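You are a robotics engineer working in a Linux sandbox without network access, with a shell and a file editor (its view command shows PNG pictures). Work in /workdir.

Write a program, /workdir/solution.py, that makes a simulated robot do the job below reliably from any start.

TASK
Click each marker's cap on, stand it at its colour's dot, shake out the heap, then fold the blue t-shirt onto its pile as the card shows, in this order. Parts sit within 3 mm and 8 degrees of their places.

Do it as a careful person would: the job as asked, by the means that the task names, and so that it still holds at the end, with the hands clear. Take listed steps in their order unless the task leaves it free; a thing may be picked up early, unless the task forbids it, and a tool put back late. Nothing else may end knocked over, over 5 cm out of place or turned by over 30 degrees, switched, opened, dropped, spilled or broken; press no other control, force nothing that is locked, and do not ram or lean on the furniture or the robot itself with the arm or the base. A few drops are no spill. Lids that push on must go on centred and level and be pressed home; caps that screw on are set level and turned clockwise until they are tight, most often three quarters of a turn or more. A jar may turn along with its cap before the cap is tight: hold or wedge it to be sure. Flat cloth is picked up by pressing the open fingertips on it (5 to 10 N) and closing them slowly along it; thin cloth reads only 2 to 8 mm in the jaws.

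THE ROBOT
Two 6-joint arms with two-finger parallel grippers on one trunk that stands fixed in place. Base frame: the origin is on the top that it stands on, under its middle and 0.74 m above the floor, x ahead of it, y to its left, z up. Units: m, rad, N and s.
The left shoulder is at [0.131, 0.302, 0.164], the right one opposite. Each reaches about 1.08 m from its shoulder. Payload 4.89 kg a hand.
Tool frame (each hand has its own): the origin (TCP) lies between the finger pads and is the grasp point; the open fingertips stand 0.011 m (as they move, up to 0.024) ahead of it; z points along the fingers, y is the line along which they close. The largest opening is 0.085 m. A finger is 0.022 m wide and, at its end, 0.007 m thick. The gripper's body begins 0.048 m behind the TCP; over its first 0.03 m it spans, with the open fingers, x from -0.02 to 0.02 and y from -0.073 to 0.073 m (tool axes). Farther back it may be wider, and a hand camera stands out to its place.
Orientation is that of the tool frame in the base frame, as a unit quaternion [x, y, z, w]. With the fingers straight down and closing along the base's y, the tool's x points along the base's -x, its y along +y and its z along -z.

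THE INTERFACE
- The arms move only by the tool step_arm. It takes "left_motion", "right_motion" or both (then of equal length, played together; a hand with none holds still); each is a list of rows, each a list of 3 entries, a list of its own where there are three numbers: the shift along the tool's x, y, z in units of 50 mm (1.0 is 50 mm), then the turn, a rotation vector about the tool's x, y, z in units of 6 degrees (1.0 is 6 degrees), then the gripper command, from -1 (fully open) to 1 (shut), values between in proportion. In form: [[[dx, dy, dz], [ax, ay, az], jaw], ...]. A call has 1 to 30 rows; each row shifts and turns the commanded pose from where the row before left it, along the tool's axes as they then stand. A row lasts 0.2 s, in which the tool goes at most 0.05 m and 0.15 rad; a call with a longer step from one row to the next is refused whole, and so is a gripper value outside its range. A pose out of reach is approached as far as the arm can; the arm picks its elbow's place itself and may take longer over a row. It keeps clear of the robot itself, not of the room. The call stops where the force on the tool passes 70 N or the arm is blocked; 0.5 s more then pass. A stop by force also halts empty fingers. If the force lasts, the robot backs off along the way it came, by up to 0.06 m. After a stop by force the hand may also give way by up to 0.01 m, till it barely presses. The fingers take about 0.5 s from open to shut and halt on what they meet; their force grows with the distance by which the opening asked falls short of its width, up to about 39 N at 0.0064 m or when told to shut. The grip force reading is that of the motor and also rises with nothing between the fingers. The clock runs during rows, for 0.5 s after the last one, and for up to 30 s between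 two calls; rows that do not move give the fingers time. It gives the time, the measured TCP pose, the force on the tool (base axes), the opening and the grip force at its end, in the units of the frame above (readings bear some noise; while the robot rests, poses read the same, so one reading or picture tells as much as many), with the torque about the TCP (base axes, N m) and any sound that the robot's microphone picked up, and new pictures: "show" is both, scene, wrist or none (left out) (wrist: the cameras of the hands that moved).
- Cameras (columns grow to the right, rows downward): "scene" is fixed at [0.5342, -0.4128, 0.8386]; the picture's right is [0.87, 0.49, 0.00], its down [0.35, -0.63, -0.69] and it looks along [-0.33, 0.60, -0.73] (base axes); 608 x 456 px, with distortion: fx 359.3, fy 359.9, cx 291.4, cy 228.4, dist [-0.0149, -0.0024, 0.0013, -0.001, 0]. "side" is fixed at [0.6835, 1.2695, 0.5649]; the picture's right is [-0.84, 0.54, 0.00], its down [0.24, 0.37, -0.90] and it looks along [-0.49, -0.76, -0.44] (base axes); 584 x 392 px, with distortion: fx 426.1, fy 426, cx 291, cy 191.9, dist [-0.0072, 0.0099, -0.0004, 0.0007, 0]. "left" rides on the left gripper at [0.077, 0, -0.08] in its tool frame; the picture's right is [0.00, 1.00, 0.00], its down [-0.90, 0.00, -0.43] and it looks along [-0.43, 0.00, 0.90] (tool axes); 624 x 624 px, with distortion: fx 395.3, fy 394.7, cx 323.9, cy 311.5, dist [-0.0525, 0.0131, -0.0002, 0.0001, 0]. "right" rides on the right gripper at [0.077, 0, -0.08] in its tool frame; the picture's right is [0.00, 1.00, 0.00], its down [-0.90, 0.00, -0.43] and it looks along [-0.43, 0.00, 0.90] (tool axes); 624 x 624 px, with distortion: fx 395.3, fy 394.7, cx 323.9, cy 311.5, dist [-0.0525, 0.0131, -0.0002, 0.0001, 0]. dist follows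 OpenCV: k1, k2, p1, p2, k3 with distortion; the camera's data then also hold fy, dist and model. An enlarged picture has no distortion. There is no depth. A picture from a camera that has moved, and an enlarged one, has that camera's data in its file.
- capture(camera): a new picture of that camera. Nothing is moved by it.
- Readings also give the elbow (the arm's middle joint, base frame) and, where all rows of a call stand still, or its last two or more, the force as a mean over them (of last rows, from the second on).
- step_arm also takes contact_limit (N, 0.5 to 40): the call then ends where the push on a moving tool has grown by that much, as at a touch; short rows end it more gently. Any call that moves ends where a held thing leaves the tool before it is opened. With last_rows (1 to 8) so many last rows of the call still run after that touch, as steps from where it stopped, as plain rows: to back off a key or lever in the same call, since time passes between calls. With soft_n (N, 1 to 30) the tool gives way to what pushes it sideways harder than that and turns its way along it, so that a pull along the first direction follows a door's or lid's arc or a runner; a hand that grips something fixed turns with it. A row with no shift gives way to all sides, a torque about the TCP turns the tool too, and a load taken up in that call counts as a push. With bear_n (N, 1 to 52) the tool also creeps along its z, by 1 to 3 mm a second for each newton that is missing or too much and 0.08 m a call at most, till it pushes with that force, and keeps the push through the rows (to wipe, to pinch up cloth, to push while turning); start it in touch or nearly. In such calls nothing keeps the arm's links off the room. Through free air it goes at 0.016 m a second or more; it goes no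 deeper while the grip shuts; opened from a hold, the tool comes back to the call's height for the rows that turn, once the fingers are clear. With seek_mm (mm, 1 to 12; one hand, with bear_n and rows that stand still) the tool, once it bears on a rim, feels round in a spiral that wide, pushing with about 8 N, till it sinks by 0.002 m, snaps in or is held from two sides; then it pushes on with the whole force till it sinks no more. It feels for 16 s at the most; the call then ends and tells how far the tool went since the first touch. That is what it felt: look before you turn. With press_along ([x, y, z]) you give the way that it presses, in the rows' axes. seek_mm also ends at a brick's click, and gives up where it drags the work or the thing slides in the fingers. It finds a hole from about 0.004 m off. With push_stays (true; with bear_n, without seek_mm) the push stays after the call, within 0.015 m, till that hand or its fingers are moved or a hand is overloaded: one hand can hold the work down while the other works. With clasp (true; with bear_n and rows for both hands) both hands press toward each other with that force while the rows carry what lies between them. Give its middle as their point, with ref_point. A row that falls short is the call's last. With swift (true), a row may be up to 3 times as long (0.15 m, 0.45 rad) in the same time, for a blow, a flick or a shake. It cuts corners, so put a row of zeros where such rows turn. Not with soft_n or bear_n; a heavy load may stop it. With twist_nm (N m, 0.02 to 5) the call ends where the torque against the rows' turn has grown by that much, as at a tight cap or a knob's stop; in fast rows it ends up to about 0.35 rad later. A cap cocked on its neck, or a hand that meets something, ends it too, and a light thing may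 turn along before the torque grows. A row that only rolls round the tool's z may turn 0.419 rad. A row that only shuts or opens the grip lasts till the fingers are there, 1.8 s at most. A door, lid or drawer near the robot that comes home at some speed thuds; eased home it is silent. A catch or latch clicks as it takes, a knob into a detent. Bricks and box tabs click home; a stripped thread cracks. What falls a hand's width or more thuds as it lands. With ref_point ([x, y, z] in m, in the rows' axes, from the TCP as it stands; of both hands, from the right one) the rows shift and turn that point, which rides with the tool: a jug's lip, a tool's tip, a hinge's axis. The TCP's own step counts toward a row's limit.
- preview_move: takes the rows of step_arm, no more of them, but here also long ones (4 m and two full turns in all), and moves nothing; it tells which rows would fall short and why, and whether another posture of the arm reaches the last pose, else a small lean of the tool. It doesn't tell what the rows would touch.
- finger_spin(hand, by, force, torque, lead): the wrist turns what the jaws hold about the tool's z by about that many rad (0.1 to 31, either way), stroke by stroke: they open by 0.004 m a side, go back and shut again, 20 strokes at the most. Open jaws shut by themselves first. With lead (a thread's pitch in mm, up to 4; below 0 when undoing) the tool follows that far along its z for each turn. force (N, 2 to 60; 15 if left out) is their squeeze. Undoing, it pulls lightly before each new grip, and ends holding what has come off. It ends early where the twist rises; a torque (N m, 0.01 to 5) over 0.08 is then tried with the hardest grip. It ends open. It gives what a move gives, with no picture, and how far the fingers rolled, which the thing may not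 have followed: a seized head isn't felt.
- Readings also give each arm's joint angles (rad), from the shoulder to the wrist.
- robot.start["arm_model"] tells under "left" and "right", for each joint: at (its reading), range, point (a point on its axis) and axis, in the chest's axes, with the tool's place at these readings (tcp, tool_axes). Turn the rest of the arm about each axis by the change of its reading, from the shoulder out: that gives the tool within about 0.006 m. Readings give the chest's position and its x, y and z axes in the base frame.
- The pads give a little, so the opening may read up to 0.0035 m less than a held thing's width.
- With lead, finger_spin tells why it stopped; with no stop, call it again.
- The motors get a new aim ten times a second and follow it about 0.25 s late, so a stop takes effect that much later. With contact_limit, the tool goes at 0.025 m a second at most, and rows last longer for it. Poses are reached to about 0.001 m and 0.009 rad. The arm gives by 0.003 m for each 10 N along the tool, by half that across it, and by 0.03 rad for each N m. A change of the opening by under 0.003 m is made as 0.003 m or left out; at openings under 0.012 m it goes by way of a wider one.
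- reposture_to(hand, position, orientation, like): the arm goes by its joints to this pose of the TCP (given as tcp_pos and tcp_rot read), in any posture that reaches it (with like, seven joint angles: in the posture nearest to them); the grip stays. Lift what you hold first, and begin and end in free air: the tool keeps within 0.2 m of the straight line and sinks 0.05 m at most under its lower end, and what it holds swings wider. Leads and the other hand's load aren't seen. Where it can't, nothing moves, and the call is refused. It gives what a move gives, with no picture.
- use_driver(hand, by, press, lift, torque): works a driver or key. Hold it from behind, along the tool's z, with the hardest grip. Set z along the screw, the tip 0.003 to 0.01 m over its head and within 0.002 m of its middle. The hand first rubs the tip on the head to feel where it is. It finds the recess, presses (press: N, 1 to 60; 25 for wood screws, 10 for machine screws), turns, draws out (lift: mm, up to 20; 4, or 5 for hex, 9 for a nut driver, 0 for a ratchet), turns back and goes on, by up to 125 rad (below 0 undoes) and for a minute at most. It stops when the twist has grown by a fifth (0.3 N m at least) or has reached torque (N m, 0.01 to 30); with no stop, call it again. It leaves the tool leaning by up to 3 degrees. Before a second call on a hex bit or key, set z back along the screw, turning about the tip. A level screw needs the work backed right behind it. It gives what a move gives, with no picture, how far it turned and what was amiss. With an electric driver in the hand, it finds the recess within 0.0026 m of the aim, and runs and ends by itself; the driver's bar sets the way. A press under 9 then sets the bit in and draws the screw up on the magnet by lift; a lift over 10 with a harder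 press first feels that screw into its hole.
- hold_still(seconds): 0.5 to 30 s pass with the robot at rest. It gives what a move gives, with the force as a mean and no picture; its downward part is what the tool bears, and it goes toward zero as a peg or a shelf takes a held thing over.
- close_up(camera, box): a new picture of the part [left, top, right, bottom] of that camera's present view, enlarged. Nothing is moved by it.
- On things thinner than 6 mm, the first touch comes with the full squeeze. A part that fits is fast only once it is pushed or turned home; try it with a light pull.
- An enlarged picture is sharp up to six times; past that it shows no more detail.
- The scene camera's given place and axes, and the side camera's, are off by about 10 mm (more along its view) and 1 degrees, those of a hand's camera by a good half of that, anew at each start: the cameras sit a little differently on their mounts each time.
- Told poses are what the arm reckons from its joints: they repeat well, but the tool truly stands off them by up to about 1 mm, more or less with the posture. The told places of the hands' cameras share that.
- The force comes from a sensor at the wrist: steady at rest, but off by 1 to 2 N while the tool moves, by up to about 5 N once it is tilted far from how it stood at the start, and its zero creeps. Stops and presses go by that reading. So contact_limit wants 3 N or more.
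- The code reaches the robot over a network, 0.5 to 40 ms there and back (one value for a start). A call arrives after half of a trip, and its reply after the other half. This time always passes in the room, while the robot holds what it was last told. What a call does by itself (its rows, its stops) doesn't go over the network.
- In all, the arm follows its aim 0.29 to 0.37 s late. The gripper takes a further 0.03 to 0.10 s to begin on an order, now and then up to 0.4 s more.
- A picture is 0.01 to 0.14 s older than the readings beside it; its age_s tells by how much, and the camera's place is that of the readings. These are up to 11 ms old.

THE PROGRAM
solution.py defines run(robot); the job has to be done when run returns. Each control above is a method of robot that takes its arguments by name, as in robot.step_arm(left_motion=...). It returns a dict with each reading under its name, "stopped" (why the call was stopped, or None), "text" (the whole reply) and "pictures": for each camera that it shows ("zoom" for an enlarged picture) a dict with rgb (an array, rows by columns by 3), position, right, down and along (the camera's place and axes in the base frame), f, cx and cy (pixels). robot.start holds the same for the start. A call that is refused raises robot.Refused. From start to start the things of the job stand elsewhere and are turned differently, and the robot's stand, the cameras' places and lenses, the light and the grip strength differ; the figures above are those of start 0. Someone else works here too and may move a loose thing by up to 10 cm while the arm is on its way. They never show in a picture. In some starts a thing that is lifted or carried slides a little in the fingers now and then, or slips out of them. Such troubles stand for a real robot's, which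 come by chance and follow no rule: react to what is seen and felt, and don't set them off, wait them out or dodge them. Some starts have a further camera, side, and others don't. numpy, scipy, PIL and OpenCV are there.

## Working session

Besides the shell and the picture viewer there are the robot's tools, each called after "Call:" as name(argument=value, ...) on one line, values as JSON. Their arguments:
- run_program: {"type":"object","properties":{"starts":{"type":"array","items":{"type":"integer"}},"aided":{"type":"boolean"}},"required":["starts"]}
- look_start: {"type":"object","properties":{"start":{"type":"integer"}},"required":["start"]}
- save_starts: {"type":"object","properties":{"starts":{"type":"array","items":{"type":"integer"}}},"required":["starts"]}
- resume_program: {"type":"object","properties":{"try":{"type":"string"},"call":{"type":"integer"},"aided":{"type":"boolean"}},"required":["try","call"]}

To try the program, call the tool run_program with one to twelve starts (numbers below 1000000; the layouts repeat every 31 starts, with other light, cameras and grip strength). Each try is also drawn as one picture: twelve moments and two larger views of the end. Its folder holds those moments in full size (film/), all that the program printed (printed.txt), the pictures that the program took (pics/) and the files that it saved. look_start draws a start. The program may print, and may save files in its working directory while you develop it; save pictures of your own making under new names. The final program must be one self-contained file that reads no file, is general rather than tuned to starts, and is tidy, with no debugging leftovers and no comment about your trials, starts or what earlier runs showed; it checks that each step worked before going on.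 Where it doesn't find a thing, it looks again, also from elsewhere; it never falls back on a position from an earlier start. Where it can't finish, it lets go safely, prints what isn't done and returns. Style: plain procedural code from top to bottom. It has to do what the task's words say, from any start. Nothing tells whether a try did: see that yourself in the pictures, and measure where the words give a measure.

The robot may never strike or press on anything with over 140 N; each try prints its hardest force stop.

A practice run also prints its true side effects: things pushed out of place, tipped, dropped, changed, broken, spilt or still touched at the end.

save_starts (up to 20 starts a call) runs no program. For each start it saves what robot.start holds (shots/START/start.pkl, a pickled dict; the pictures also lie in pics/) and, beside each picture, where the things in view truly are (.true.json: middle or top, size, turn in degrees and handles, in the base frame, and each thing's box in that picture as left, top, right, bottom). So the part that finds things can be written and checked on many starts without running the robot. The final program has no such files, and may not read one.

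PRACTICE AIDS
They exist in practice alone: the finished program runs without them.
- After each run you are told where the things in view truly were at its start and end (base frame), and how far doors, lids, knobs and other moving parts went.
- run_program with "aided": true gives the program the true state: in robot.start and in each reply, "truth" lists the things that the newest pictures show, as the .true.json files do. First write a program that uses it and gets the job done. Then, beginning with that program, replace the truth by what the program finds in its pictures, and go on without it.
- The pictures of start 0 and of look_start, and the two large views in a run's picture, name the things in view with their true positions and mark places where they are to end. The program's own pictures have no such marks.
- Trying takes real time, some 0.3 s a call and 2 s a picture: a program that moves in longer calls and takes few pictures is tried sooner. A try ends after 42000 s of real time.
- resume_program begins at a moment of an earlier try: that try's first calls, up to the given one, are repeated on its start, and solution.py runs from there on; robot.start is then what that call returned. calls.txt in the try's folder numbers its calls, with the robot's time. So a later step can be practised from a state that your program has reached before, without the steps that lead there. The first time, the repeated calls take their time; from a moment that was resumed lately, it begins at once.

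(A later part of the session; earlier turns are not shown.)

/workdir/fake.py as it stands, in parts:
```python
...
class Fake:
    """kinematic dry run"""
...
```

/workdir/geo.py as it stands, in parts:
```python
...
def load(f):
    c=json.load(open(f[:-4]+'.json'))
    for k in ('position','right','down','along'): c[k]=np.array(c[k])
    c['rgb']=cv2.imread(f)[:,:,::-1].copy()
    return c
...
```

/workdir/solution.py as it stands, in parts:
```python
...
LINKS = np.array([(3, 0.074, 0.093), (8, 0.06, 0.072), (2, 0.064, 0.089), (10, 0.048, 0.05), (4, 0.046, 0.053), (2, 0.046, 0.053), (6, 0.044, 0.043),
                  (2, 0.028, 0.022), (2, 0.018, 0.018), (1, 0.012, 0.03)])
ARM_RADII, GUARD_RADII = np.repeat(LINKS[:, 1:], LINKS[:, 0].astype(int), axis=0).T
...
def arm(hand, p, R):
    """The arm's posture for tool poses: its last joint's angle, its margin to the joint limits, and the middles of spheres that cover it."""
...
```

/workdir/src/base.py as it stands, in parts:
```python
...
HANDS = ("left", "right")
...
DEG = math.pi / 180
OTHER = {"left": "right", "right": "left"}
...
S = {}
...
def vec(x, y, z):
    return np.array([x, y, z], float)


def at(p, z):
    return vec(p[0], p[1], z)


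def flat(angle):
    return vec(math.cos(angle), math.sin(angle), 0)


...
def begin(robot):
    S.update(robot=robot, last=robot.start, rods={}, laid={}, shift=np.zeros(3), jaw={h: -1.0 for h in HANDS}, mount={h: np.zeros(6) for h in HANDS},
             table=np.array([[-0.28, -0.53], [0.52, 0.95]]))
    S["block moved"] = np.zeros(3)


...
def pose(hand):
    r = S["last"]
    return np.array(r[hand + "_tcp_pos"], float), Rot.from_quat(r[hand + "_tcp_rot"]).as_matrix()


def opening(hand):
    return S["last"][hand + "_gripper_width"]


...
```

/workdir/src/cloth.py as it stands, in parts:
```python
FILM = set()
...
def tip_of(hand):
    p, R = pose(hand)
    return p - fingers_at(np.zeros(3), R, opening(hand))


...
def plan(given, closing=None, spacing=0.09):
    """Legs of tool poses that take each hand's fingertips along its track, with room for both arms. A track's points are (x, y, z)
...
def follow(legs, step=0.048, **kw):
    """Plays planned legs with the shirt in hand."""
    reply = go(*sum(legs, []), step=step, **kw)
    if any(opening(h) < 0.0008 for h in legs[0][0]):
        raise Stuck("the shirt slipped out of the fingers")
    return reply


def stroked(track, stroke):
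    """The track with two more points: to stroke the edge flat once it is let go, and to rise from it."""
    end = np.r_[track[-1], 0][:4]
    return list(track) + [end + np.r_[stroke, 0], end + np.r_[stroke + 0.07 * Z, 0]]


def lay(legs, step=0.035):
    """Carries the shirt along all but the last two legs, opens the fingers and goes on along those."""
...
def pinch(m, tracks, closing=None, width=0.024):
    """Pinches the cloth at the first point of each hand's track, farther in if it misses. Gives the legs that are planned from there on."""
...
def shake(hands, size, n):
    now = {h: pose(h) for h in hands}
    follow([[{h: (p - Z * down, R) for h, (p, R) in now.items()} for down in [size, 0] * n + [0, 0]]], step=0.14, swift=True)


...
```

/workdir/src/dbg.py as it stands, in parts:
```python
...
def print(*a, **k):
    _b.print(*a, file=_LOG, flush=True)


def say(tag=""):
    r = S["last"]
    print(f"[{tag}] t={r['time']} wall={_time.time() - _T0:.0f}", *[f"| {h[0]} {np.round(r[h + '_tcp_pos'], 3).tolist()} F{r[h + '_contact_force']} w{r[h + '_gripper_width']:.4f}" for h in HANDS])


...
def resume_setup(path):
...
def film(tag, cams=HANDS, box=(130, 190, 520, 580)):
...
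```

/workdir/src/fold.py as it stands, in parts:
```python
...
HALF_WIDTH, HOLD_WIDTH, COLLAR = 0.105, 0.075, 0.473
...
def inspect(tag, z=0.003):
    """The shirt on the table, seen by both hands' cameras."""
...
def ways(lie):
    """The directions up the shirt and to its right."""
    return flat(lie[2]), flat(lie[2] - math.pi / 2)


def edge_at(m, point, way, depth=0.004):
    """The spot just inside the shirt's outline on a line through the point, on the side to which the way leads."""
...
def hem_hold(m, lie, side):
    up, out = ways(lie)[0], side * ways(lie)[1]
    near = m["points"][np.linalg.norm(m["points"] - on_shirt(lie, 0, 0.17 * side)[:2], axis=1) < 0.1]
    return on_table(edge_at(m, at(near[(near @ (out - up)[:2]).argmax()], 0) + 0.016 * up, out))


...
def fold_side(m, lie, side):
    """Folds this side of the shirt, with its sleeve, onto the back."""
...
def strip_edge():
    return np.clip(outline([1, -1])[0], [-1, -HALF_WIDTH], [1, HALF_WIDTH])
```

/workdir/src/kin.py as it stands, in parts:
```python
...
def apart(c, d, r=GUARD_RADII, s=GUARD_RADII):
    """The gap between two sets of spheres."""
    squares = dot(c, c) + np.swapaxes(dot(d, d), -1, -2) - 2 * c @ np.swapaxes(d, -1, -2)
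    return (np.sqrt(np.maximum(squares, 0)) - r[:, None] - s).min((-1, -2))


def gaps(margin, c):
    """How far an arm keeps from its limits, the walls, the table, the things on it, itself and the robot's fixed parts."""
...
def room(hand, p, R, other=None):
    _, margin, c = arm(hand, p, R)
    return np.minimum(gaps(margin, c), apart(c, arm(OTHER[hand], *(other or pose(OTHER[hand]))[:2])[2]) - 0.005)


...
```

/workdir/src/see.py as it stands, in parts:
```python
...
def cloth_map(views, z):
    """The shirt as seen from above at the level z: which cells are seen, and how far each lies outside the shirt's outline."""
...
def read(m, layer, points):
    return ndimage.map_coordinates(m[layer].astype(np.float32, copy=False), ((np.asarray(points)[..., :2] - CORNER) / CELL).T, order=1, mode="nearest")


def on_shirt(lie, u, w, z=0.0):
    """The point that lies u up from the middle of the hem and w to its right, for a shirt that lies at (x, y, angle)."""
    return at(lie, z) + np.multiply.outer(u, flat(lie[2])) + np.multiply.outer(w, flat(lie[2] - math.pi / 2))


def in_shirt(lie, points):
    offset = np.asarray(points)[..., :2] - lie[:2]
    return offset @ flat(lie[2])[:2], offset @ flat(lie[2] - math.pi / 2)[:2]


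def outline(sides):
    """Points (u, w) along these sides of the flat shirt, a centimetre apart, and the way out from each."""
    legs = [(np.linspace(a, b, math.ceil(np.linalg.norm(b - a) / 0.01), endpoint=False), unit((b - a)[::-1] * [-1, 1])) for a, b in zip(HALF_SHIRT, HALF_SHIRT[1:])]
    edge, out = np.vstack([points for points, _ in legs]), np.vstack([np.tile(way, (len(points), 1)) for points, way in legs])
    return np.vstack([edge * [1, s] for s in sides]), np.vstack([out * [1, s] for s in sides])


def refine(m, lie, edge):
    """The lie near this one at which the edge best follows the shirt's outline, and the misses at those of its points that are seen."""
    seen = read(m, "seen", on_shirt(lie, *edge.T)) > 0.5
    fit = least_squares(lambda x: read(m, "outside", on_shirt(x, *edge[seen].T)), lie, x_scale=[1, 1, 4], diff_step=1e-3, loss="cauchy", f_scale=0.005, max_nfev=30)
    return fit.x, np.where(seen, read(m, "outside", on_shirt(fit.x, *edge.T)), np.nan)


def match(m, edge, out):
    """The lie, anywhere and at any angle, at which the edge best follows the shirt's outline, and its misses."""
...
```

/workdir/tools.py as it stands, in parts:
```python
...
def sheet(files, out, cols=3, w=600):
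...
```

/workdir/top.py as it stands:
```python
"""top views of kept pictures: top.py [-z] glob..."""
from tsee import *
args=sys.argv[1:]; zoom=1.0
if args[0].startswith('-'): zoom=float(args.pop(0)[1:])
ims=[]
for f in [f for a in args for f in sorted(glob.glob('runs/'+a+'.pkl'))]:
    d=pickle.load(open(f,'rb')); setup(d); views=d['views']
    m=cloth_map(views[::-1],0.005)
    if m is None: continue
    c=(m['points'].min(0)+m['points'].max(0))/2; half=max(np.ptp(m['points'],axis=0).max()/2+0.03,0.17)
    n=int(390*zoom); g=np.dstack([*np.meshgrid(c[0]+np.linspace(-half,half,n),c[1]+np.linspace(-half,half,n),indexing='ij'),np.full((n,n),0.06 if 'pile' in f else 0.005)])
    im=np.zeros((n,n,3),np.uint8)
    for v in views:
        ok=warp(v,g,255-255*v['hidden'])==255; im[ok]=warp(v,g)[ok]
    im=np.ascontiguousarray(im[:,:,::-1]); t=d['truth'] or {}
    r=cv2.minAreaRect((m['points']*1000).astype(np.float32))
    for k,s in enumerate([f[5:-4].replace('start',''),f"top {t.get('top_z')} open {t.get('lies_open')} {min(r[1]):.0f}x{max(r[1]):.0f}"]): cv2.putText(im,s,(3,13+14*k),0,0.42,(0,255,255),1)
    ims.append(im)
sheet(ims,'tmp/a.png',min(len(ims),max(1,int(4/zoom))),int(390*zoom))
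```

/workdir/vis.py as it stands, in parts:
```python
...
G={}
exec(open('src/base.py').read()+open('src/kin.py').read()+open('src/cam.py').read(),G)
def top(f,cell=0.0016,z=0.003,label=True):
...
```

View /workdir/tmp/a.png

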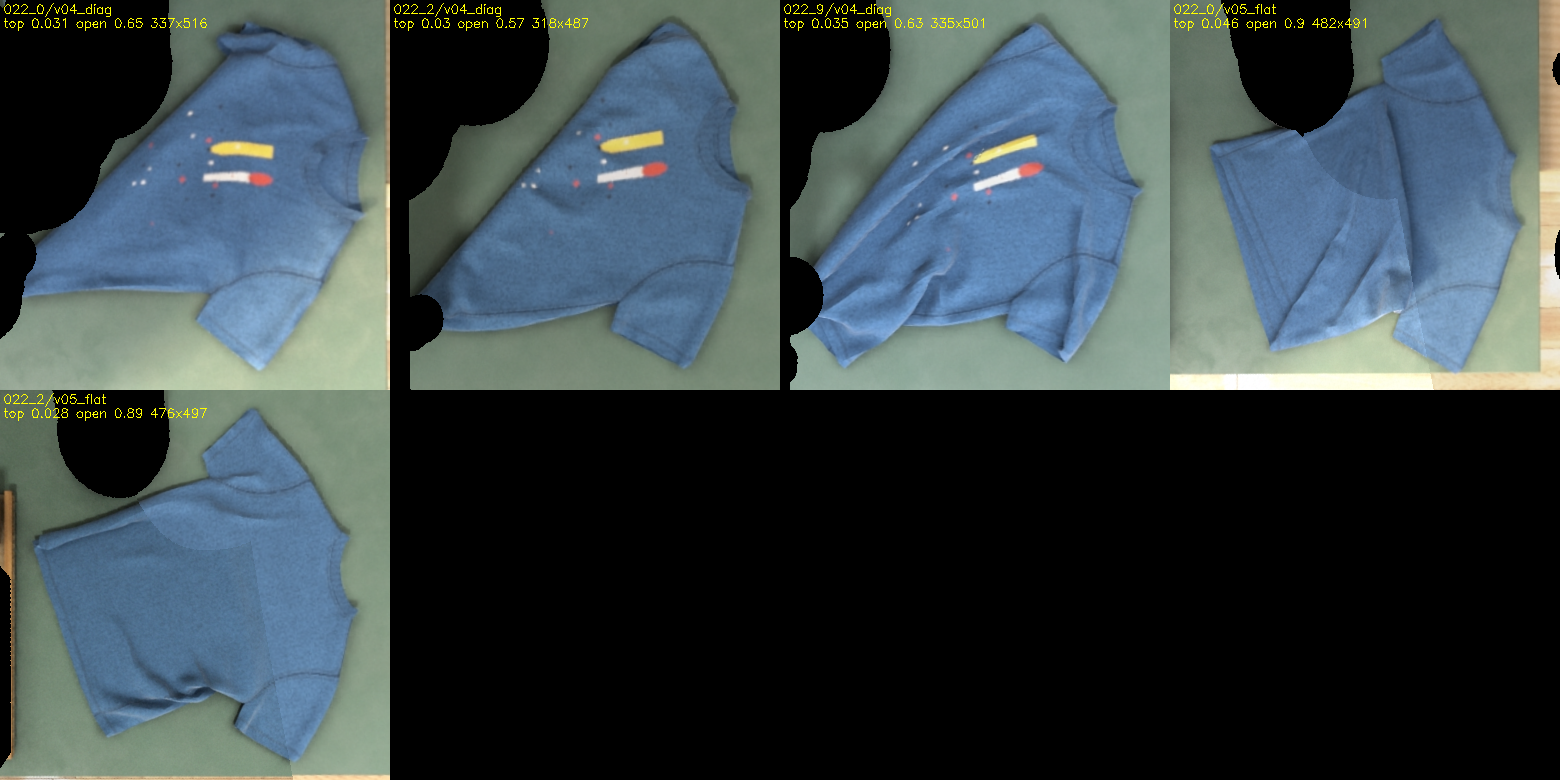

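```bash
cd /workdir; cat src/e2.py; cat dry2.py | head -60; cat fake.py | head -80; tail -3 runs/022_start2/calls.txt; ls runs/022_start2
```

```text
V = dict(cuff=0.315, arc=0.5, y=0.44, short=0.003, deep=0.004, press=0.0, width=0.03)


def run(robot):
    begin(robot)
    try:
        resume_setup("018_start33/v01_one.pkl")
        FILM.update(HANDS)
        m = cloth_map(_pickle.load(open("/workdir/runs/018_start33/v01_one.pkl", "rb"))["views"], 0.003)
        edge = outline([1, -1])[0]
        lie, miss = refine(m, np.array([0.353, 0.329, 1.696]), np.clip(edge, [-1, -1], [1, HALF_WIDTH]))
        print("one", lie, agreement(miss, 0.012))
        fold_side(m, lie, -1)
        m = inspect("strip", 0.005)
        lie, miss = refine(m, lie, strip_edge())
        print("strip", lie, agreement(miss, 0.012))
        lie = fold_hem(m, lie)
        m = inspect("half", 0.01)
        print("half", lie, cv2.minAreaRect((m["points"] * 1000).astype(np.float32)))
    except Exception as e:
        import traceback
        print("CRASH", traceback.format_exc()[-700:])
"""kinematic dry run of the cloth steps with drawn maps"""
import sys, os, numpy as np, traceback, cv2
from fake import Fake
np.set_printoptions(precision=3,suppress=True,linewidth=200)
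for n in sys.argv[1:]:
    os.environ['START']=n
    G={}
    exec(open('solution.py').read(),G)
    f=Fake(int(n)%31,G); f.thick=0.003
    tags=[]
    G['keep']=lambda tag,views: tags.append(tag)
    G['film']=lambda *a: None
    G['say']=lambda t='': print('!!',t) if t.startswith('pinch') else None
    G['print']=lambda *a: print('!!',*a)
    def cloth_map(views,z,G=G,tags=tags):
        S=G['S']; sh=S['shift']; tag=tags[-1]; H=G['HALF_SHIRT']; full=np.vstack([H,(H*[1,-1])[::-1]]); lie=G['best_lie']()
        if tag=='heap': poly=np.array([(-.04,.87),(.14,.92),(.13,1.04),(-0.02,1.01)])+sh[:2]
        elif tag=='tail': poly=np.array([(.47,.05),(.4,.3),(.25,.3),(.38,.04)])+[sh[0],max(.31,.31+sh[1])]
        else:
            if tag=='diag': lie=np.array([.174+sh[0]+.27*max(sh[1],0),max(.29,.27+sh[1])+.03,1.36+max(sh[1],0)]); full=np.vstack([H[1:],(H*[1,-1])[:4:-1]])
            if tag=='one': full=np.clip(full,[-1,-.1],[1,1])
            if tag=='strip': full=np.clip(full,[-1,-.1],[1,.1])
            if tag=='half':
                full=np.clip(full,[.235,-.1],[1,.1]); lie=np.r_[G['on_shirt'](lie,-0.235-(lie[1]-sh[1]-0.273)/np.sin(lie[2]),0)[:2],lie[2]]
            poly=G['on_shirt'](lie,*full.T)[:,:2]
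        body=np.zeros(G['CELLS'],np.uint8); cv2.fillPoly(body,[((poly-G['CORNER'])/0.002)[:,::-1].round().astype(np.int32)],1); body=body>0
        nd=G['ndimage']
        return dict(rgb=np.zeros((*body.shape,3),np.uint8),seen=np.ones_like(body),body=body,points=G['CORNER']+0.002*np.argwhere(body),outside=np.where(body,.5-nd.distance_transform_edt(body),nd.distance_transform_edt(~body)-.5)*.002)
    G['cloth_map']=cloth_map
    def hl(G=G):
        G['approach']({"right": G['lookout']("right", G['at'](G['tip_of']('left'), 0.3), 0.5, (90, 75, 105), None, (80, 70, 60))}); return 0.38
    G['hanging_length']=hl
    print('!! start',n)
    G['run'](f)
    print('!! time',f.r['time'])
import pickle, json, glob, numpy as np, math
from scipy.spatial.transform import Rotation as Rot
class Fake:
    """kinematic dry run"""
    class Refused(Exception): pass
    def __init__(s,n=0,G=None):
        s.start=pickle.load(open(f'shots/{n}/start.pkl','rb')); s.G=G
        T={}
        for f in glob.glob(f'shots/{n}/pics/*.true.json'):
            for t in json.load(open(f))['things']: T[t['name']+str(t['centre'])]=t
        s.start['truth']=list(T.values())
        s.r=dict(s.start); s.n=0; s.hook=None; s.thick=0.0188
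    def step_arm(s,left_motion=None,right_motion=None,swift=False,**kw):
        r=dict(s.r); s.n+=1; G=s.G
        M={h:m for h,m in (('left',left_motion),('right',right_motion)) if m}
        n=len(list(M.values())[0]); assert n<=30 and all(len(m)==n for m in M.values())
        P={h:np.array(r[h+'_tcp_pos'],float) for h in ('left','right')}; R={h:Rot.from_quat(r[h+'_tcp_rot']).as_matrix() for h in P}
        worst={}
        if kw.get('contact_limit')==3 and len(M)==2: n=min(n,14)
        for k in range(n):
            for h in M:
                d,a,j=M[h][k]; m=3 if swift else 1
                assert np.linalg.norm(d)<=1.0001*m,(d,)
                assert np.linalg.norm(a)*math.radians(6)<=0.1501*m or (abs(a[0])+abs(a[1])<1e-6 and abs(a[2])*math.radians(6)<0.419),(a,)
                old=G['arm'](h,P[h],R[h])[0]
                P[h]=P[h]+R[h]@np.array(d)*0.05; R[h]=R[h]@Rot.from_rotvec(np.array(a)*math.radians(6)).as_matrix()
                if abs(G['arm'](h,P[h],R[h])[0]-old)>1: print('!! roll wrap',s.n,h,k)
                r[h+'_gripper_width']=max(s.thick,(1-j)/2*0.085)
            for h in M:
                o=G['OTHER'][h]
                for key,v in dict(gaps=G['gaps'](*G['arm'](h,P[h],R[h])[1:]),other=G['apart'](G['arm'](h,P[h],R[h])[2],G['arm'](o,P[o],R[o])[2])-0.01).items():
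                    if v<worst.get((h,key),(0.004,))[0]: worst[(h,key)]=(round(float(v),3),k)
        for h in M:
            r[h+'_tcp_pos']=P[h].round(4).tolist(); r[h+'_tcp_rot']=Rot.from_matrix(R[h]).as_quat().tolist()
        if worst: print(f'!! call {s.n} ({n} rows) close',worst,{h:P[h].round(2).tolist() for h in M})
        r['time']=round(r['time']+0.2*n+0.5,1); r['stopped']='touch' if kw.get('contact_limit')==3 and len(M)==2 else None; r['text']='click'; s.r=r
        return r
    def hold_still(s,seconds):
        s.r=dict(s.r); s.r['time']+=seconds; return s.r
    def capture(s,camera):
        camera=camera
        return dict(pictures={camera:s.start["pictures"]["left"]},truth=s.start['truth'],stopped=None)
    def close_up(s,camera,box):
        return dict(pictures={'zoom':s.start['pictures'][camera]},stopped=None)
62 138.3 s capture
63 141.6 s step_arm
64 141.7 s capture
calls.txt
film
film.png
log.txt
pics
printed.txt
sheet.png
solution.py
v01_heap.pkl
v02_hang.pkl
v03_tail.pkl
v04_diag.pkl
v05_flat.pkl
```

```bash
cd /workdir; cat >> src/dbg.py <<'EOF'


RUN = int(_re.search(r"runs/(\d+)", _os.getcwd()).group(1)) if _m else int(_os.environ.get("RUN", 0))


def old_map(path, z=0.003):
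    resume_setup(path)
    return cloth_map(_pickle.load(open("/workdir/runs/" + path, "rb"))["views"], z)


def guarded(f):
    try:
        f()
    except Exception as e:
        import traceback
        print("CRASH", traceback.format_exc()[-700:])
        say("end")
EOF
cat > src/e3.py <<'EOF'

VARS = {23: dict(kind="g", side=1), 24: dict(kind="g", side=-1), 25: dict(kind="m", side=1, cuff=0.315, turn=70, arc=1.0)}


def collar_lie(m, lie):
    edge = outline([1, -1])[0]
    return refine(m, lie, edge[edge[:, 0] > 0.37])[0]


def gravity_fold(m, lie, side):
    up, out = ways(lie)[0], side * ways(lie)[1]
    corner = hem_hold(m, lie, side)
    spots = {"right": edge_at(m, corner - 0.052 * out, -up, 0.012), "left": edge_at(m, on_shirt(collar_lie(m, lie), 0.46, HALF_WIDTH * side), up, 0.014)}
    print("spots", spots)
    span = 0.43
    x0 = 0.27 + S["shift"][0] if side > 0 else 0.49 + S["shift"][0]
    y = 0.27 + S["shift"][1]
    def both(x, z, span):
        return {"right": vec(x, y, z), "left": vec(x, y + span, z)}
    first = 0.54 + S["shift"][0] if side > 0 else 0.26 + S["shift"][0]
    top = both(first, 0.41, span - 0.03)
    follow(pinch(m, {h: [spot, at(spot + 0.1 * -out, 0.2), top[h]] for h, spot in spots.items()}, {h: out for h in HANDS}))
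    follow(plan({"right": [top["right"]], "left": [top["left"] + 0.15 * Y]}), step=0.005, contact_limit=3)
    span = np.linalg.norm(tip_of("left") - tip_of("right")) - 0.012
    print("span", span)
    follow(plan({h: [p] for h, p in both(first, 0.41, span).items()}))
    shake(HANDS, 0.03, 2)
    film("hang", [("scene", (0, 0, 456, 456))])
    d = -side
    path = [both(first, 0.37, span), both(x0 - d * 0.06, 0.25, span), both(x0, 0.212, span)]
    follow(plan({h: [p[h] for p in path] for h in HANDS}), step=0.03)
    film("turn", [("scene", (0, 0, 456, 456))])
    path = [both(x0 - d * 0.105, 0.11, span), both(x0 - d * 0.205, 0.012, span)]
    lay(plan({h: stroked([p[h] for p in path], -0.02 * d * X) for h in HANDS}), 0.03)


def run(robot):
    global V
    begin(robot)
    V = VARS[RUN]
    def job():
        m = old_map("022_start2/v05_flat.pkl")
        FILM.update(HANDS)
        lie, miss = match(m, *outline([1, -1]))
        print(V, lie, collar_lie(m, lie))
        if V["kind"] == "g":
            gravity_fold(m, lie, V["side"])
        else:
            fold_side(m, lie, V["side"])
        inspect("after", 0.005)
    guarded(job)
EOF
cat > dry3.py <<'EOF'
"""kinematic dry run of a resumed experiment: dry3.py pkl run..."""
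import sys, os, pickle, numpy as np
from fake import Fake
from scipy.spatial.transform import Rotation as Rot
d=pickle.load(open('runs/'+sys.argv[1],'rb'))
for n in sys.argv[2:]:
    os.environ['RUN']=n
    G={}
    exec(open('solution.py').read(),G)
    f=Fake(0,G); f.thick=0.003
    for h,(p,R) in d['poses'].items():
        for r in (f.r,f.start): r[h+'_tcp_pos']=p.tolist(); r[h+'_tcp_rot']=Rot.from_matrix(R).as_quat().tolist()
    G['keep']=lambda tag,views: None
    G['film']=lambda *a: None
    G['say']=lambda t='': print('!!',t) if t.startswith('pinch') else None
    G['print']=lambda *a: print('!!',*a)
    G['run'](f)
    print('!! time',f.r['time'])
EOF
./mk.sh base.py kin.py cam.py dbg.py rods.py markers.py cloth.py see.py fold.py e3.py; python dry3.py 022_start2/v05_flat.pkl 23 24 25 2>&1 | cut -c1-250
```

```text
!! {'kind': 'g', 'side': 1} [0.325 0.31  1.711] [0.325 0.307 1.715]
!! spots {'right': array([0.447, 0.39 , 0.   ]), 'left': array([0.366, 0.759, 0.   ])}
!! pinch right [0.447 0.39  0.001] [98. 15.] left [0.365 0.759 0.001] [98. -0.] cost 5
!! stopped: touch
!! span 0.4579953288625637
!! time 33.0
!! {'kind': 'g', 'side': -1} [0.325 0.31  1.711] [0.325 0.307 1.715]
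!! spots {'right': array([0.252, 0.317, 0.   ]), 'left': array([0.158, 0.729, 0.   ])}
!! pinch right [0.252 0.317 0.001] [278. -15.] left [0.158 0.729 0.001] [298.  15.] cost 8
!! stopped: touch
!! span 0.463
!! time 32.4
!! {'kind': 'm', 'side': 1, 'cuff': 0.315, 'turn': 70, 'arc': 1.0} [0.325 0.31  1.711] [0.325 0.307 1.715]
!! pinch right [0.495 0.421 0.001] [98. 15.] left [0.519 0.657 0.001] [83.  0.] cost 11
!! time 20.5
```

Call:
resume_program(try="022_start2", call=64, aided=true)

```text
start 2: the program ran to its end; ended at 181 s after 22 calls; force stops 0; side effects: none; picture: runs/023_start2/film.png
truly, at the start (base frame, m): red marker middle [0.39, -0.071, 0.017], turned 105.0 degrees; yellow marker middle [0.5, -0.071, 0.017], turned 105.0 degrees; green marker middle [0.335, -0.071, 0.017], turned 105.0 degrees; purple marker middle [0.445, -0.071, 0.017], turned 105.0 degrees; red marker cap middle [0.225, 0.04, 0.019], turned -49.0 degrees; yellow marker cap middle [0.143, 0.018, 0.019], turned 164.0 degrees; green marker cap middle [0.289, -0.096, 0.019], turned 138.0 degrees; purple marker cap middle [0.189, -0.084, 0.019], turned 59.0 degrees; blue t-shirt middle [0.11, 1.012, -0.005], its own corners (two of the hem, then the upper outer ends) [[0.102, 0.932, -0.038], [0.088, 1.009, -0.039], [0.21, 1.023, -0.039], [0.034, 0.956, -0.037]], the middle of its top edge [0.168, 1.102, -0.038], 17% lying open; folded blue t-shirt middle [0.4, 0.131, 0.04], turned 91.0 degrees; folded blue t-shirt middle [0.392, 0.126, 0.019], turned 89.0 degrees; class board middle [0.335, 0.048, 0.011], turned 90.0 degrees; marker block middle [0.177, 0.158, 0.029], turned 90.0 degrees
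truly, at the end (base frame, m): red marker middle [0.39, -0.071, 0.017], turned 105.0 degrees; yellow marker middle [0.5, -0.071, 0.017], turned 105.0 degrees; green marker middle [0.335, -0.071, 0.017], turned 105.0 degrees; purple marker middle [0.445, -0.071, 0.017], turned 105.0 degrees; red marker cap middle [0.225, 0.04, 0.019], turned -49.0 degrees; yellow marker cap middle [0.143, 0.018, 0.019], turned 164.0 degrees; green marker cap middle [0.289, -0.096, 0.019], turned 138.0 degrees; purple marker cap middle [0.189, -0.084, 0.019], turned 59.0 degrees; blue t-shirt middle [0.447, 0.588, 0.008], its own corners (two of the hem, then the upper outer ends) [[0.52, 0.314, 0.002], [0.502, 0.376, 0.002], [0.538, 0.725, 0.001], [0.4, 0.669, 0.009]], the middle of its top edge [0.435, 0.799, 0.004], 48% lying open; folded blue t-shirt middle [0.4, 0.131, 0.04], turned 91.0 degrees; folded blue t-shirt middle [0.392, 0.126, 0.019], turned 89.0 degrees; marker block middle [0.177, 0.158, 0.029], turned 90.0 degrees
```

Call:
resume_program(try="022_start2", call=64, aided=true)

```text
start 2: the program ran to its end; ended at 179 s after 22 calls; force stops 0; side effects: none; picture: runs/024_start2/film.png
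truly, at the start (base frame, m): red marker middle [0.39, -0.071, 0.017], turned 105.0 degrees; yellow marker middle [0.5, -0.071, 0.017], turned 105.0 degrees; green marker middle [0.335, -0.071, 0.017], turned 105.0 degrees; purple marker middle [0.445, -0.071, 0.017], turned 105.0 degrees; red marker cap middle [0.225, 0.04, 0.019], turned -49.0 degrees; yellow marker cap middle [0.143, 0.018, 0.019], turned 164.0 degrees; green marker cap middle [0.289, -0.096, 0.019], turned 138.0 degrees; purple marker cap middle [0.189, -0.084, 0.019], turned 59.0 degrees; blue t-shirt middle [0.11, 1.012, -0.005], its own corners (two of the hem, then the upper outer ends) [[0.102, 0.932, -0.038], [0.088, 1.009, -0.039], [0.21, 1.023, -0.039], [0.034, 0.956, -0.037]], the middle of its top edge [0.168, 1.102, -0.038], 17% lying open; folded blue t-shirt middle [0.4, 0.131, 0.04], turned 91.0 degrees; folded blue t-shirt middle [0.392, 0.126, 0.019], turned 89.0 degrees; class board middle [0.335, 0.048, 0.011], turned 90.0 degrees; marker block middle [0.177, 0.158, 0.029], turned 90.0 degrees
truly, at the end (base frame, m): red marker middle [0.39, -0.071, 0.017], turned 105.0 degrees; yellow marker middle [0.5, -0.071, 0.017], turned 105.0 degrees; green marker middle [0.335, -0.071, 0.017], turned 105.0 degrees; purple marker middle [0.445, -0.071, 0.017], turned 105.0 degrees; red marker cap middle [0.225, 0.04, 0.019], turned -49.0 degrees; yellow marker cap middle [0.143, 0.018, 0.019], turned 164.0 degrees; green marker cap middle [0.289, -0.096, 0.019], turned 138.0 degrees; purple marker cap middle [0.189, -0.084, 0.019], turned 59.0 degrees; blue t-shirt middle [0.43, 0.58, 0.011], its own corners (two of the hem, then the upper outer ends) [[0.448, 0.354, 0.002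], [0.439, 0.348, 0.003], [0.475, 0.719, 0.018], [0.362, 0.638, 0.001]], the middle of its top edge [0.439, 0.767, 0.014], 45% lying open; folded blue t-shirt middle [0.4, 0.131, 0.04], turned 91.0 degrees; folded blue t-shirt middle [0.392, 0.126, 0.019], turned 89.0 degrees; marker block middle [0.177, 0.158, 0.029], turned 90.0 degrees
```

Call:
resume_program(try="022_start2", call=64, aided=true)

```text
start 2: the program ran to its end; ended at 167 s after 15 calls; force stops 0; side effects: none; picture: runs/025_start2/film.png
truly, at the start (base frame, m): red marker middle [0.39, -0.071, 0.017], turned 105.0 degrees; yellow marker middle [0.5, -0.071, 0.017], turned 105.0 degrees; green marker middle [0.335, -0.071, 0.017], turned 105.0 degrees; purple marker middle [0.445, -0.071, 0.017], turned 105.0 degrees; red marker cap middle [0.225, 0.04, 0.019], turned -49.0 degrees; yellow marker cap middle [0.143, 0.018, 0.019], turned 164.0 degrees; green marker cap middle [0.289, -0.096, 0.019], turned 138.0 degrees; purple marker cap middle [0.189, -0.084, 0.019], turned 59.0 degrees; blue t-shirt middle [0.11, 1.012, -0.005], its own corners (two of the hem, then the upper outer ends) [[0.102, 0.932, -0.038], [0.088, 1.009, -0.039], [0.21, 1.023, -0.039], [0.034, 0.956, -0.037]], the middle of its top edge [0.168, 1.102, -0.038], 17% lying open; folded blue t-shirt middle [0.4, 0.131, 0.04], turned 91.0 degrees; folded blue t-shirt middle [0.392, 0.126, 0.019], turned 89.0 degrees; class board middle [0.335, 0.048, 0.011], turned 90.0 degrees; marker block middle [0.177, 0.158, 0.029], turned 90.0 degrees
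truly, at the end (base frame, m): red marker middle [0.39, -0.071, 0.017], turned 105.0 degrees; yellow marker middle [0.5, -0.071, 0.017], turned 105.0 degrees; green marker middle [0.335, -0.071, 0.017], turned 105.0 degrees; purple marker middle [0.445, -0.071, 0.017], turned 105.0 degrees; red marker cap middle [0.225, 0.04, 0.019], turned -49.0 degrees; yellow marker cap middle [0.143, 0.018, 0.019], turned 164.0 degrees; green marker cap middle [0.289, -0.096, 0.019], turned 138.0 degrees; purple marker cap middle [0.189, -0.084, 0.019], turned 59.0 degrees; blue t-shirt middle [0.261, 0.562, 0.006], its own corners (two of the hem, then the upper outer ends) [[0.35, 0.367, 0.006], [0.221, 0.304, 0.005], [0.01, 0.641, 0.005], [0.211, 0.641, 0.031]], the middle of its top edge [0.264, 0.767, 0.002], 67% lying open; folded blue t-shirt middle [0.4, 0.131, 0.04], turned 91.0 degrees; folded blue t-shirt middle [0.392, 0.126, 0.019], turned 89.0 degrees; marker block middle [0.177, 0.158, 0.029], turned 90.0 degrees
```

```bash
cd /workdir; python top.py -1.3 '02[345]*/v*after'; cat runs/02[345]*/log.txt | grep -v truth | cut -c1-220
```

```text
{'kind': 'g', 'side': 1} [0.325 0.31  1.711] [0.325 0.307 1.715]
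spots {'right': array([0.447, 0.39 , 0.   ]), 'left': array([0.366, 0.759, 0.   ])}
[pressed] t=149.6 wall=721 | l [0.365, 0.76, 0.026] F[-1.1, -1.8, 11.2] w0.0244 | r [0.447, 0.395, 0.028] F[-1.6, -0.7, 6.2] w0.0237
[pinch right [0.447 0.39  0.002] [98. 15.] left [0.366 0.761 0.003] [98.  0.] cost 5] t=151.7 wall=746 | l [0.366, 0.76, 0.026] F[-0.9, 1.0, 13.1] w0.0030 | r [0.446, 0.394, 0.028] F[-1.7, 1.2, 7.7] w0.0019
stopped: stopped in row 17 (right hand): the force on the tool changed by as much as was asked; the commanded pose now lies on the row's line, as far along as the tool got
span 0.4555989830370932
[after] t=181.0 wall=957 | l [-0.099, 0.901, 0.301] F[0.0, 0.4, 0.1] w0.0851 | r [0.38, 0.313, 0.375] F[-0.8, 0.1, -0.3] w0.0847
{'kind': 'g', 'side': -1} [0.325 0.31  1.711] [0.325 0.307 1.715]
spots {'right': array([0.252, 0.317, 0.   ]), 'left': array([0.158, 0.729, 0.   ])}
[pressed] t=149.7 wall=12 | l [0.16, 0.726, 0.028] F[0.0, -1.7, 10.8] w0.0244 | r [0.252, 0.322, 0.028] F[0.5, -0.3, 6.8] w0.0237
[pinch right [0.252 0.317 0.002] [278. -15.] left [0.158 0.731 0.002] [298.  15.] cost 8] t=151.8 wall=29 | l [0.16, 0.727, 0.028] F[0.6, 1.7, 15.0] w0.0015 | r [0.251, 0.322, 0.028] F[-2.3, -0.3, 7.5] w0.0019
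stopped: stopped in row 13 (left hand): the force on the tool changed by as much as was asked; the commanded pose now lies on the row's line, as far along as the tool got
span 0.44489908591416744
[after] t=179.3 wall=172 | l [-0.1, 0.9, 0.301] F[0.1, 0.1, 0.3] w0.0851 | r [0.382, 0.314, 0.375] F[-1.6, 0.2, -0.3] w0.0847
{'kind': 'm', 'side': 1, 'cuff': 0.315, 'turn': 70, 'arc': 1.0} [0.325 0.31  1.711] [0.325 0.307 1.715]
[pressed] t=150.0 wall=10 | l [0.519, 0.658, 0.026] F[-0.7, -1.2, 10.3] w0.0244 | r [0.494, 0.426, 0.028] F[-1.1, -1.0, 5.9] w0.0237
[pinch right [0.495 0.421 0.002] [98. 15.] left [0.519 0.658 0.003] [83.  0.] cost 11] t=152.1 wall=29 | l [0.519, 0.658, 0.026] F[-2.2, 0.7, 12.7] w0.0030 | r [0.494, 0.426, 0.028] F[-2.6, 0.2, 8.2] w0.0019
[after] t=166.7 wall=99 | l [-0.101, 0.898, 0.3] F[0.0, 0.2, 0.2] w0.0851 | r [0.38, 0.314, 0.374] F[-0.5, -0.3, 0.3] w0.0851
```

View /workdir/tmp/a.png

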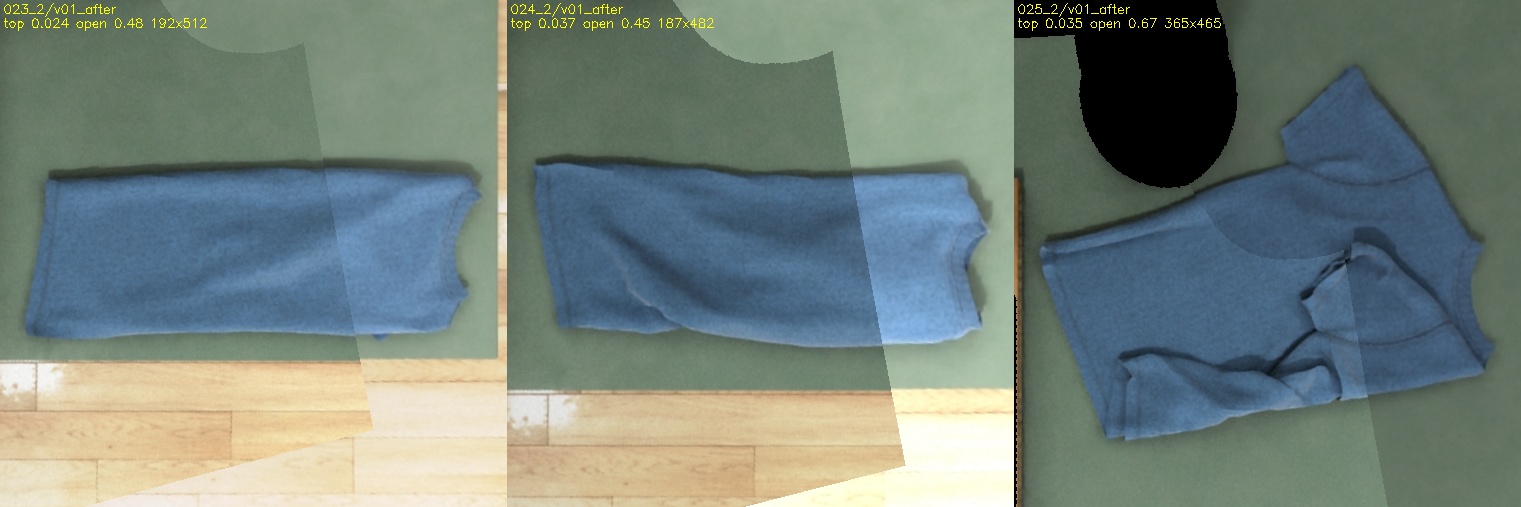

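```bash
cd /workdir; tail -2 runs/023_start2/calls.txt; cat > src/e4.py <<'EOF'

VARS = {26: dict()}


def end_holds(m, lie, u, sign, w=0.085):
    """Spots near the two corners of an end of the strip."""
    up = ways(lie)[0]
    us, ws = in_shirt(lie, m["points"])
    band = ws[np.abs(us - (u - sign * 0.03)) < 0.01]
    return [edge_at(m, on_shirt(lie, u, w), sign * up) for w in (band.min() + 0.014, band.max() - 0.014)]


def run(robot):
    global V
    begin(robot)
    V = VARS[RUN]
    def job():
        m = old_map("023_start2/v01_after.pkl", 0.005)
        FILM.update(HANDS)
        lie, miss = refine(m, np.array([0.44, 0.32, 1.57]), strip_edge())
        print(V, lie)
        inner, outer = end_holds(m, lie, 0, -1)
        span = np.linalg.norm(outer - inner)
        print(inner, outer, span)
        def both(c, angle):
            return {"left": np.r_[c + span / 2 * flat(angle * DEG), angle], "right": np.r_[c - span / 2 * flat(angle * DEG), angle]}
        mid = (inner + outer) / 2
        path = [both(mid + vec(0, 0.1, 0.12), 0), both(mid + vec(0, 0.17, 0.3), 0), both(mid + vec(0, 0.17, 0.52), 0), both(vec(0.54, 0.39, 0.53), 90)]
        follow(pinch(m, {h: [spot] + [p[h] for p in path] for h, spot in (("left", outer), ("right", inner))}, {h: Y for h in HANDS}), 0.035)
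        film("hang", [("scene", (150, 0, 550, 400))])
        path = [both(vec(0.53, 0.39, 0.47), 90), both(vec(0.30, 0.39, 0.25), 90)]
        follow(plan({h: [p[h][:3] for p in path] for h in HANDS}), 0.03)
        film("turn", [("scene", (150, 0, 550, 400))])
        path = [both(vec(0.42, 0.39, 0.135), 90), both(vec(0.53, 0.39, 0.025), 90)]
        lay(plan({h: stroked([p[h][:3] for p in path], 0.025 * X) for h in HANDS}), 0.03)
        inspect("after", 0.005)
    guarded(job)
EOF
./mk.sh base.py kin.py cam.py dbg.py rods.py markers.py cloth.py see.py fold.py e4.py; python dry3.py 023_start2/v01_after.pkl 26 2>&1 | cut -c1-250
```

```text
85 181.0 s step_arm
86 181.0 s capture
!! {} [0.433 0.325 1.575]
!! [0.376 0.333 0.   ] [0.526 0.315 0.   ] 0.15127898623925679
!! pinch left [0.526 0.315 0.001] [200.  15.] right [0.376 0.333 0.001] [80. 15.] cost 31
!! time 31.5
```

Call:
resume_program(try="023_start2", call=86, aided=true)

```text
start 2: the program ran to its end; ended at 188 s after 1 calls; force stops 0; side effects: none; picture: runs/026_start2/film.png
truly, at the start (base frame, m): red marker middle [0.39, -0.071, 0.017], turned 105.0 degrees; yellow marker middle [0.5, -0.071, 0.017], turned 105.0 degrees; green marker middle [0.335, -0.071, 0.017], turned 105.0 degrees; purple marker middle [0.445, -0.071, 0.017], turned 105.0 degrees; red marker cap middle [0.225, 0.04, 0.019], turned -49.0 degrees; yellow marker cap middle [0.143, 0.018, 0.019], turned 164.0 degrees; green marker cap middle [0.289, -0.096, 0.019], turned 138.0 degrees; purple marker cap middle [0.189, -0.084, 0.019], turned 59.0 degrees; blue t-shirt middle [0.11, 1.012, -0.005], its own corners (two of the hem, then the upper outer ends) [[0.102, 0.932, -0.038], [0.088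, 1.009, -0.039], [0.21, 1.023, -0.039], [0.034, 0.956, -0.037]], the middle of its top edge [0.168, 1.102, -0.038], 17% lying open; folded blue t-shirt middle [0.4, 0.131, 0.04], turned 91.0 degrees; folded blue t-shirt middle [0.392, 0.126, 0.019], turned 89.0 degrees; class board middle [0.335, 0.048, 0.011], turned 90.0 degrees; marker block middle [0.177, 0.158, 0.029], turned 90.0 degrees
truly, at the end (base frame, m): red marker middle [0.39, -0.071, 0.017], turned 105.0 degrees; yellow marker middle [0.5, -0.071, 0.017], turned 105.0 degrees; green marker middle [0.335, -0.071, 0.017], turned 105.0 degrees; purple marker middle [0.445, -0.071, 0.017], turned 105.0 degrees; red marker cap middle [0.225, 0.04, 0.019], turned -49.0 degrees; yellow marker cap middle [0.143, 0.018, 0.019], turned 164.0 degrees; green marker cap middle [0.289, -0.096, 0.019], turned 138.0 degrees; purple marker cap middle [0.189, -0.084, 0.019], turned 59.0 degrees; blue t-shirt middle [0.447, 0.588, 0.008], its own corners (two of the hem, then the upper outer ends) [[0.52, 0.314, 0.002], [0.502, 0.376, 0.002], [0.538, 0.725, 0.001], [0.4, 0.669, 0.009]], the middle of its top edge [0.435, 0.799, 0.004], 48% lying open; folded blue t-shirt middle [0.4, 0.131, 0.04], turned 91.0 degrees; folded blue t-shirt middle [0.392, 0.126, 0.019], turned 89.0 degrees; class board middle [0.335, 0.048, 0.011], turned 90.0 degrees; marker block middle [0.177, 0.158, 0.029], turned 90.0 degrees
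```

```bash
cd /workdir; cat runs/026*/log.txt | cut -c1-260; cat runs/026*/calls.txt | tail -3
```

```text
{} [0.433 0.325 1.575]
[0.376 0.333 0.   ] [0.526 0.315 0.   ] 0.15127898623925679
   ## step_arm left hand out of reach, approached as far as the arm can: row 23 (row 23: the arm would meet the other arm; short by 0.03 m and 0.035 rad) [[0.497, 0.388, 0.092, -0.221, 0.967, -0.01, -0.128], [0.38, 0.312, 0.375, 0.635, 0.757, 0.099, -0.12]]
CRASH ] + [p[h] for p in path] for h, spot in (("left", outer), ("right", inner))}, {h: Y for h in HANDS}), 0.035)
           ~~~~~^^^^^^^^^^^^^^^^^^^^^^^^^^^^^^^^^^^^^^^^^^^^^^^^^^^^^^^^^^^^^^^^^^^^^^^^^^^^^^^^^^^^^^^^^^^^^^^^^^^^^^^^^^^^^^^^^
  File "solution.py", line 1076, in pinch
    approach({h: (p, R, width) for h, (p, R) in hover[0].items()})
    ~~~~~~~~^^^^^^^^^^^^^^^^^^^^^^^^^^^^^^^^^^^^^^^^^^^^^^^^^^^^^^
  File "solution.py", line 315, in approach
    return [play({hand: path}) for (hand, _), path in zip(order, paths)]
            ~~~~^^^^^^^^^^^^^^
  File "solution.py", line 120, in play
    raise Stuck("an arm fell short of its goal")
<run_path>.Stuck: an arm fell short of its goal

[end] t=187.9 wall=235 | l [0.497, 0.388, 0.092] F[0.2, 1.2, 0.0] w0.0244 | r [0.38, 0.312, 0.375] F[-0.5, -0.5, -0.4] w0.0847
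85 181.0 s step_arm
86 181.0 s capture
87 187.9 s step_arm
```

```bash
cd /workdir; cat > tmp/q.py <<'EOF'
exec(open('solution.py').read())
import pickle
class R: start=pickle.load(open('shots/2/start.pkl','rb'))
begin(R()); resume_setup("023_start2/v01_after.pkl")
l=(vec(0.497, 0.388, 0.092),Rot.from_quat([-0.221, 0.967, -0.01, -0.128]).as_matrix()); r=(vec(0.38, 0.312, 0.375),Rot.from_quat([0.635, 0.757, 0.099, -0.12]).as_matrix())
for dy in (0,-0.03,-0.06,-0.07):
    c=arm('left',l[0]+dy*Y+[-dy*.4,0,0],l[1])[2]; d=arm('right',*r)[2]
    D=np.linalg.norm(c[:,None]-d,axis=2)-GUARD_RADII[:,None]-GUARD_RADII
    _b.print(dy,D.min(),np.unravel_index(D.argmin(),D.shape),np.cumsum(LINKS[:,0]))
EOF
python tmp/q.py
```

```text
0 0.032620289340112685 (np.int64(26), np.int64(39)) [ 3. 11. 13. 23. 27. 29. 35. 37. 39. 40.]
-0.03 0.026748737394013587 (np.int64(26), np.int64(39)) [ 3. 11. 13. 23. 27. 29. 35. 37. 39. 40.]
-0.06 0.023655943919895905 (np.int64(26), np.int64(38)) [ 3. 11. 13. 23. 27. 29. 35. 37. 39. 40.]
-0.07 0.022738709984050778 (np.int64(26), np.int64(38)) [ 3. 11. 13. 23. 27. 29. 35. 37. 39. 40.]
```

```bash
cd /workdir; python - <<'EOF'
import re
s=open('src/kin.py').read()
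s=s.replace("""    return np.minimum(gaps(margin, c), apart(c, arm(OTHER[hand], *(other or pose(OTHER[hand]))[:2])[2]) - 0.005)""",
"""    mine, theirs = (np.r_[GUARD_RADII[:-1], 0.022 + opening(h) / 2] for h in (hand, OTHER[hand]))
    return np.minimum(gaps(margin, c), apart(c, arm(OTHER[hand], *(other or pose(OTHER[hand]))[:2])[2], mine, theirs) - 0.005)""")
open('src/kin.py','w').write(s)
EOF
sed -i 's/VARS = {26: dict()}/VARS = {27: dict()}/' src/e4.py; ./mk.sh base.py kin.py cam.py dbg.py rods.py markers.py cloth.py see.py fold.py e4.py; python dry3.py 023_start2/v01_after.pkl 27 2>&1 | cut -c1-250
```

```text
!! {} [0.433 0.325 1.575]
!! [0.376 0.333 0.   ] [0.526 0.315 0.   ] 0.15127898623925679
!! pinch left [0.526 0.315 0.001] [200.  15.] right [0.376 0.333 0.001] [80. 15.] cost 31
!! time 31.1
```

Call:
resume_program(try="023_start2", call=86, aided=true)

```text
start 2: the program ran to its end; ended at 218 s after 21 calls; force stops 0; side effects: none; picture: runs/027_start2/film.png
truly, at the start (base frame, m): red marker middle [0.39, -0.071, 0.017], turned 105.0 degrees; yellow marker middle [0.5, -0.071, 0.017], turned 105.0 degrees; green marker middle [0.335, -0.071, 0.017], turned 105.0 degrees; purple marker middle [0.445, -0.071, 0.017], turned 105.0 degrees; red marker cap middle [0.225, 0.04, 0.019], turned -49.0 degrees; yellow marker cap middle [0.143, 0.018, 0.019], turned 164.0 degrees; green marker cap middle [0.289, -0.096, 0.019], turned 138.0 degrees; purple marker cap middle [0.189, -0.084, 0.019], turned 59.0 degrees; blue t-shirt middle [0.11, 1.012, -0.005], its own corners (two of the hem, then the upper outer ends) [[0.102, 0.932, -0.038], [0.088, 1.009, -0.039], [0.21, 1.023, -0.039], [0.034, 0.956, -0.037]],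 the middle of its top edge [0.168, 1.102, -0.038], 17% lying open; folded blue t-shirt middle [0.4, 0.131, 0.04], turned 91.0 degrees; folded blue t-shirt middle [0.392, 0.126, 0.019], turned 89.0 degrees; class board middle [0.335, 0.048, 0.011], turned 90.0 degrees; marker block middle [0.177, 0.158, 0.029], turned 90.0 degrees
truly, at the end (base frame, m): red marker middle [0.39, -0.071, 0.017], turned 105.0 degrees; yellow marker middle [0.5, -0.071, 0.017], turned 105.0 degrees; green marker middle [0.335, -0.071, 0.017], turned 105.0 degrees; purple marker middle [0.445, -0.071, 0.017], turned 105.0 degrees; red marker cap middle [0.225, 0.04, 0.019], turned -49.0 degrees; yellow marker cap middle [0.143, 0.018, 0.019], turned 164.0 degrees; green marker cap middle [0.289, -0.096, 0.019], turned 138.0 degrees; purple marker cap middle [0.189, -0.084, 0.019], turned 59.0 degrees; blue t-shirt middle [0.409, 0.365, 0.025], its own corners (two of the hem, then the upper outer ends) [[0.532, 0.461, 0.002], [0.381, 0.32, 0.059], [0.483, 0.293, 0.001], [0.495, 0.47, 0.001]], the middle of its top edge [0.462, 0.323, 0.006], 23% lying open; folded blue t-shirt middle [0.4, 0.131, 0.04], turned 91.0 degrees; folded blue t-shirt middle [0.392, 0.126, 0.019], turned 89.0 degrees; marker block middle [0.177, 0.158, 0.029], turned 90.0 degrees
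```

```bash
cd /workdir; python top.py '027*/v*after'; python - <<'EOF'
import cv2,glob,numpy as np
a=cv2.imread('tmp/a.png'); b=cv2.imread(glob.glob('runs/027*/sheet.png')[0])
h=max(a.shape[0],b.shape[0]); pad=lambda x: np.pad(x,((0,h-x.shape[0]),(0,0),(0,0)))
cv2.imwrite('tmp/a.png',np.hstack([pad(b),pad(a)]))
EOF
grep -v truth runs/027*/log.txt | cut -c1-220
```

```text
{} [0.433 0.325 1.575]
[0.376 0.333 0.   ] [0.526 0.315 0.   ] 0.15127898623925679
[pressed] t=191.4 wall=12 | l [0.523, 0.314, 0.028] F[-1.7, -0.4, 9.6] w0.0237 | r [0.377, 0.338, 0.028] F[-2.0, -2.2, 8.6] w0.0241
[pinch left [0.527 0.316 0.002] [200.  15.] right [0.376 0.334 0.002] [80. 15.] cost 31] t=193.5 wall=35 | l [0.522, 0.314, 0.028] F[-0.8, 2.3, 11.4] w0.0015 | r [0.377, 0.339, 0.028] F[-1.7, 0.9, 9.6] w0.0030
[after] t=217.7 wall=221 | l [-0.1, 0.901, 0.302] F[0.0, 0.5, -0.1] w0.0847 | r [0.38, 0.314, 0.376] F[-1.1, -1.0, -0.1] w0.0851
```

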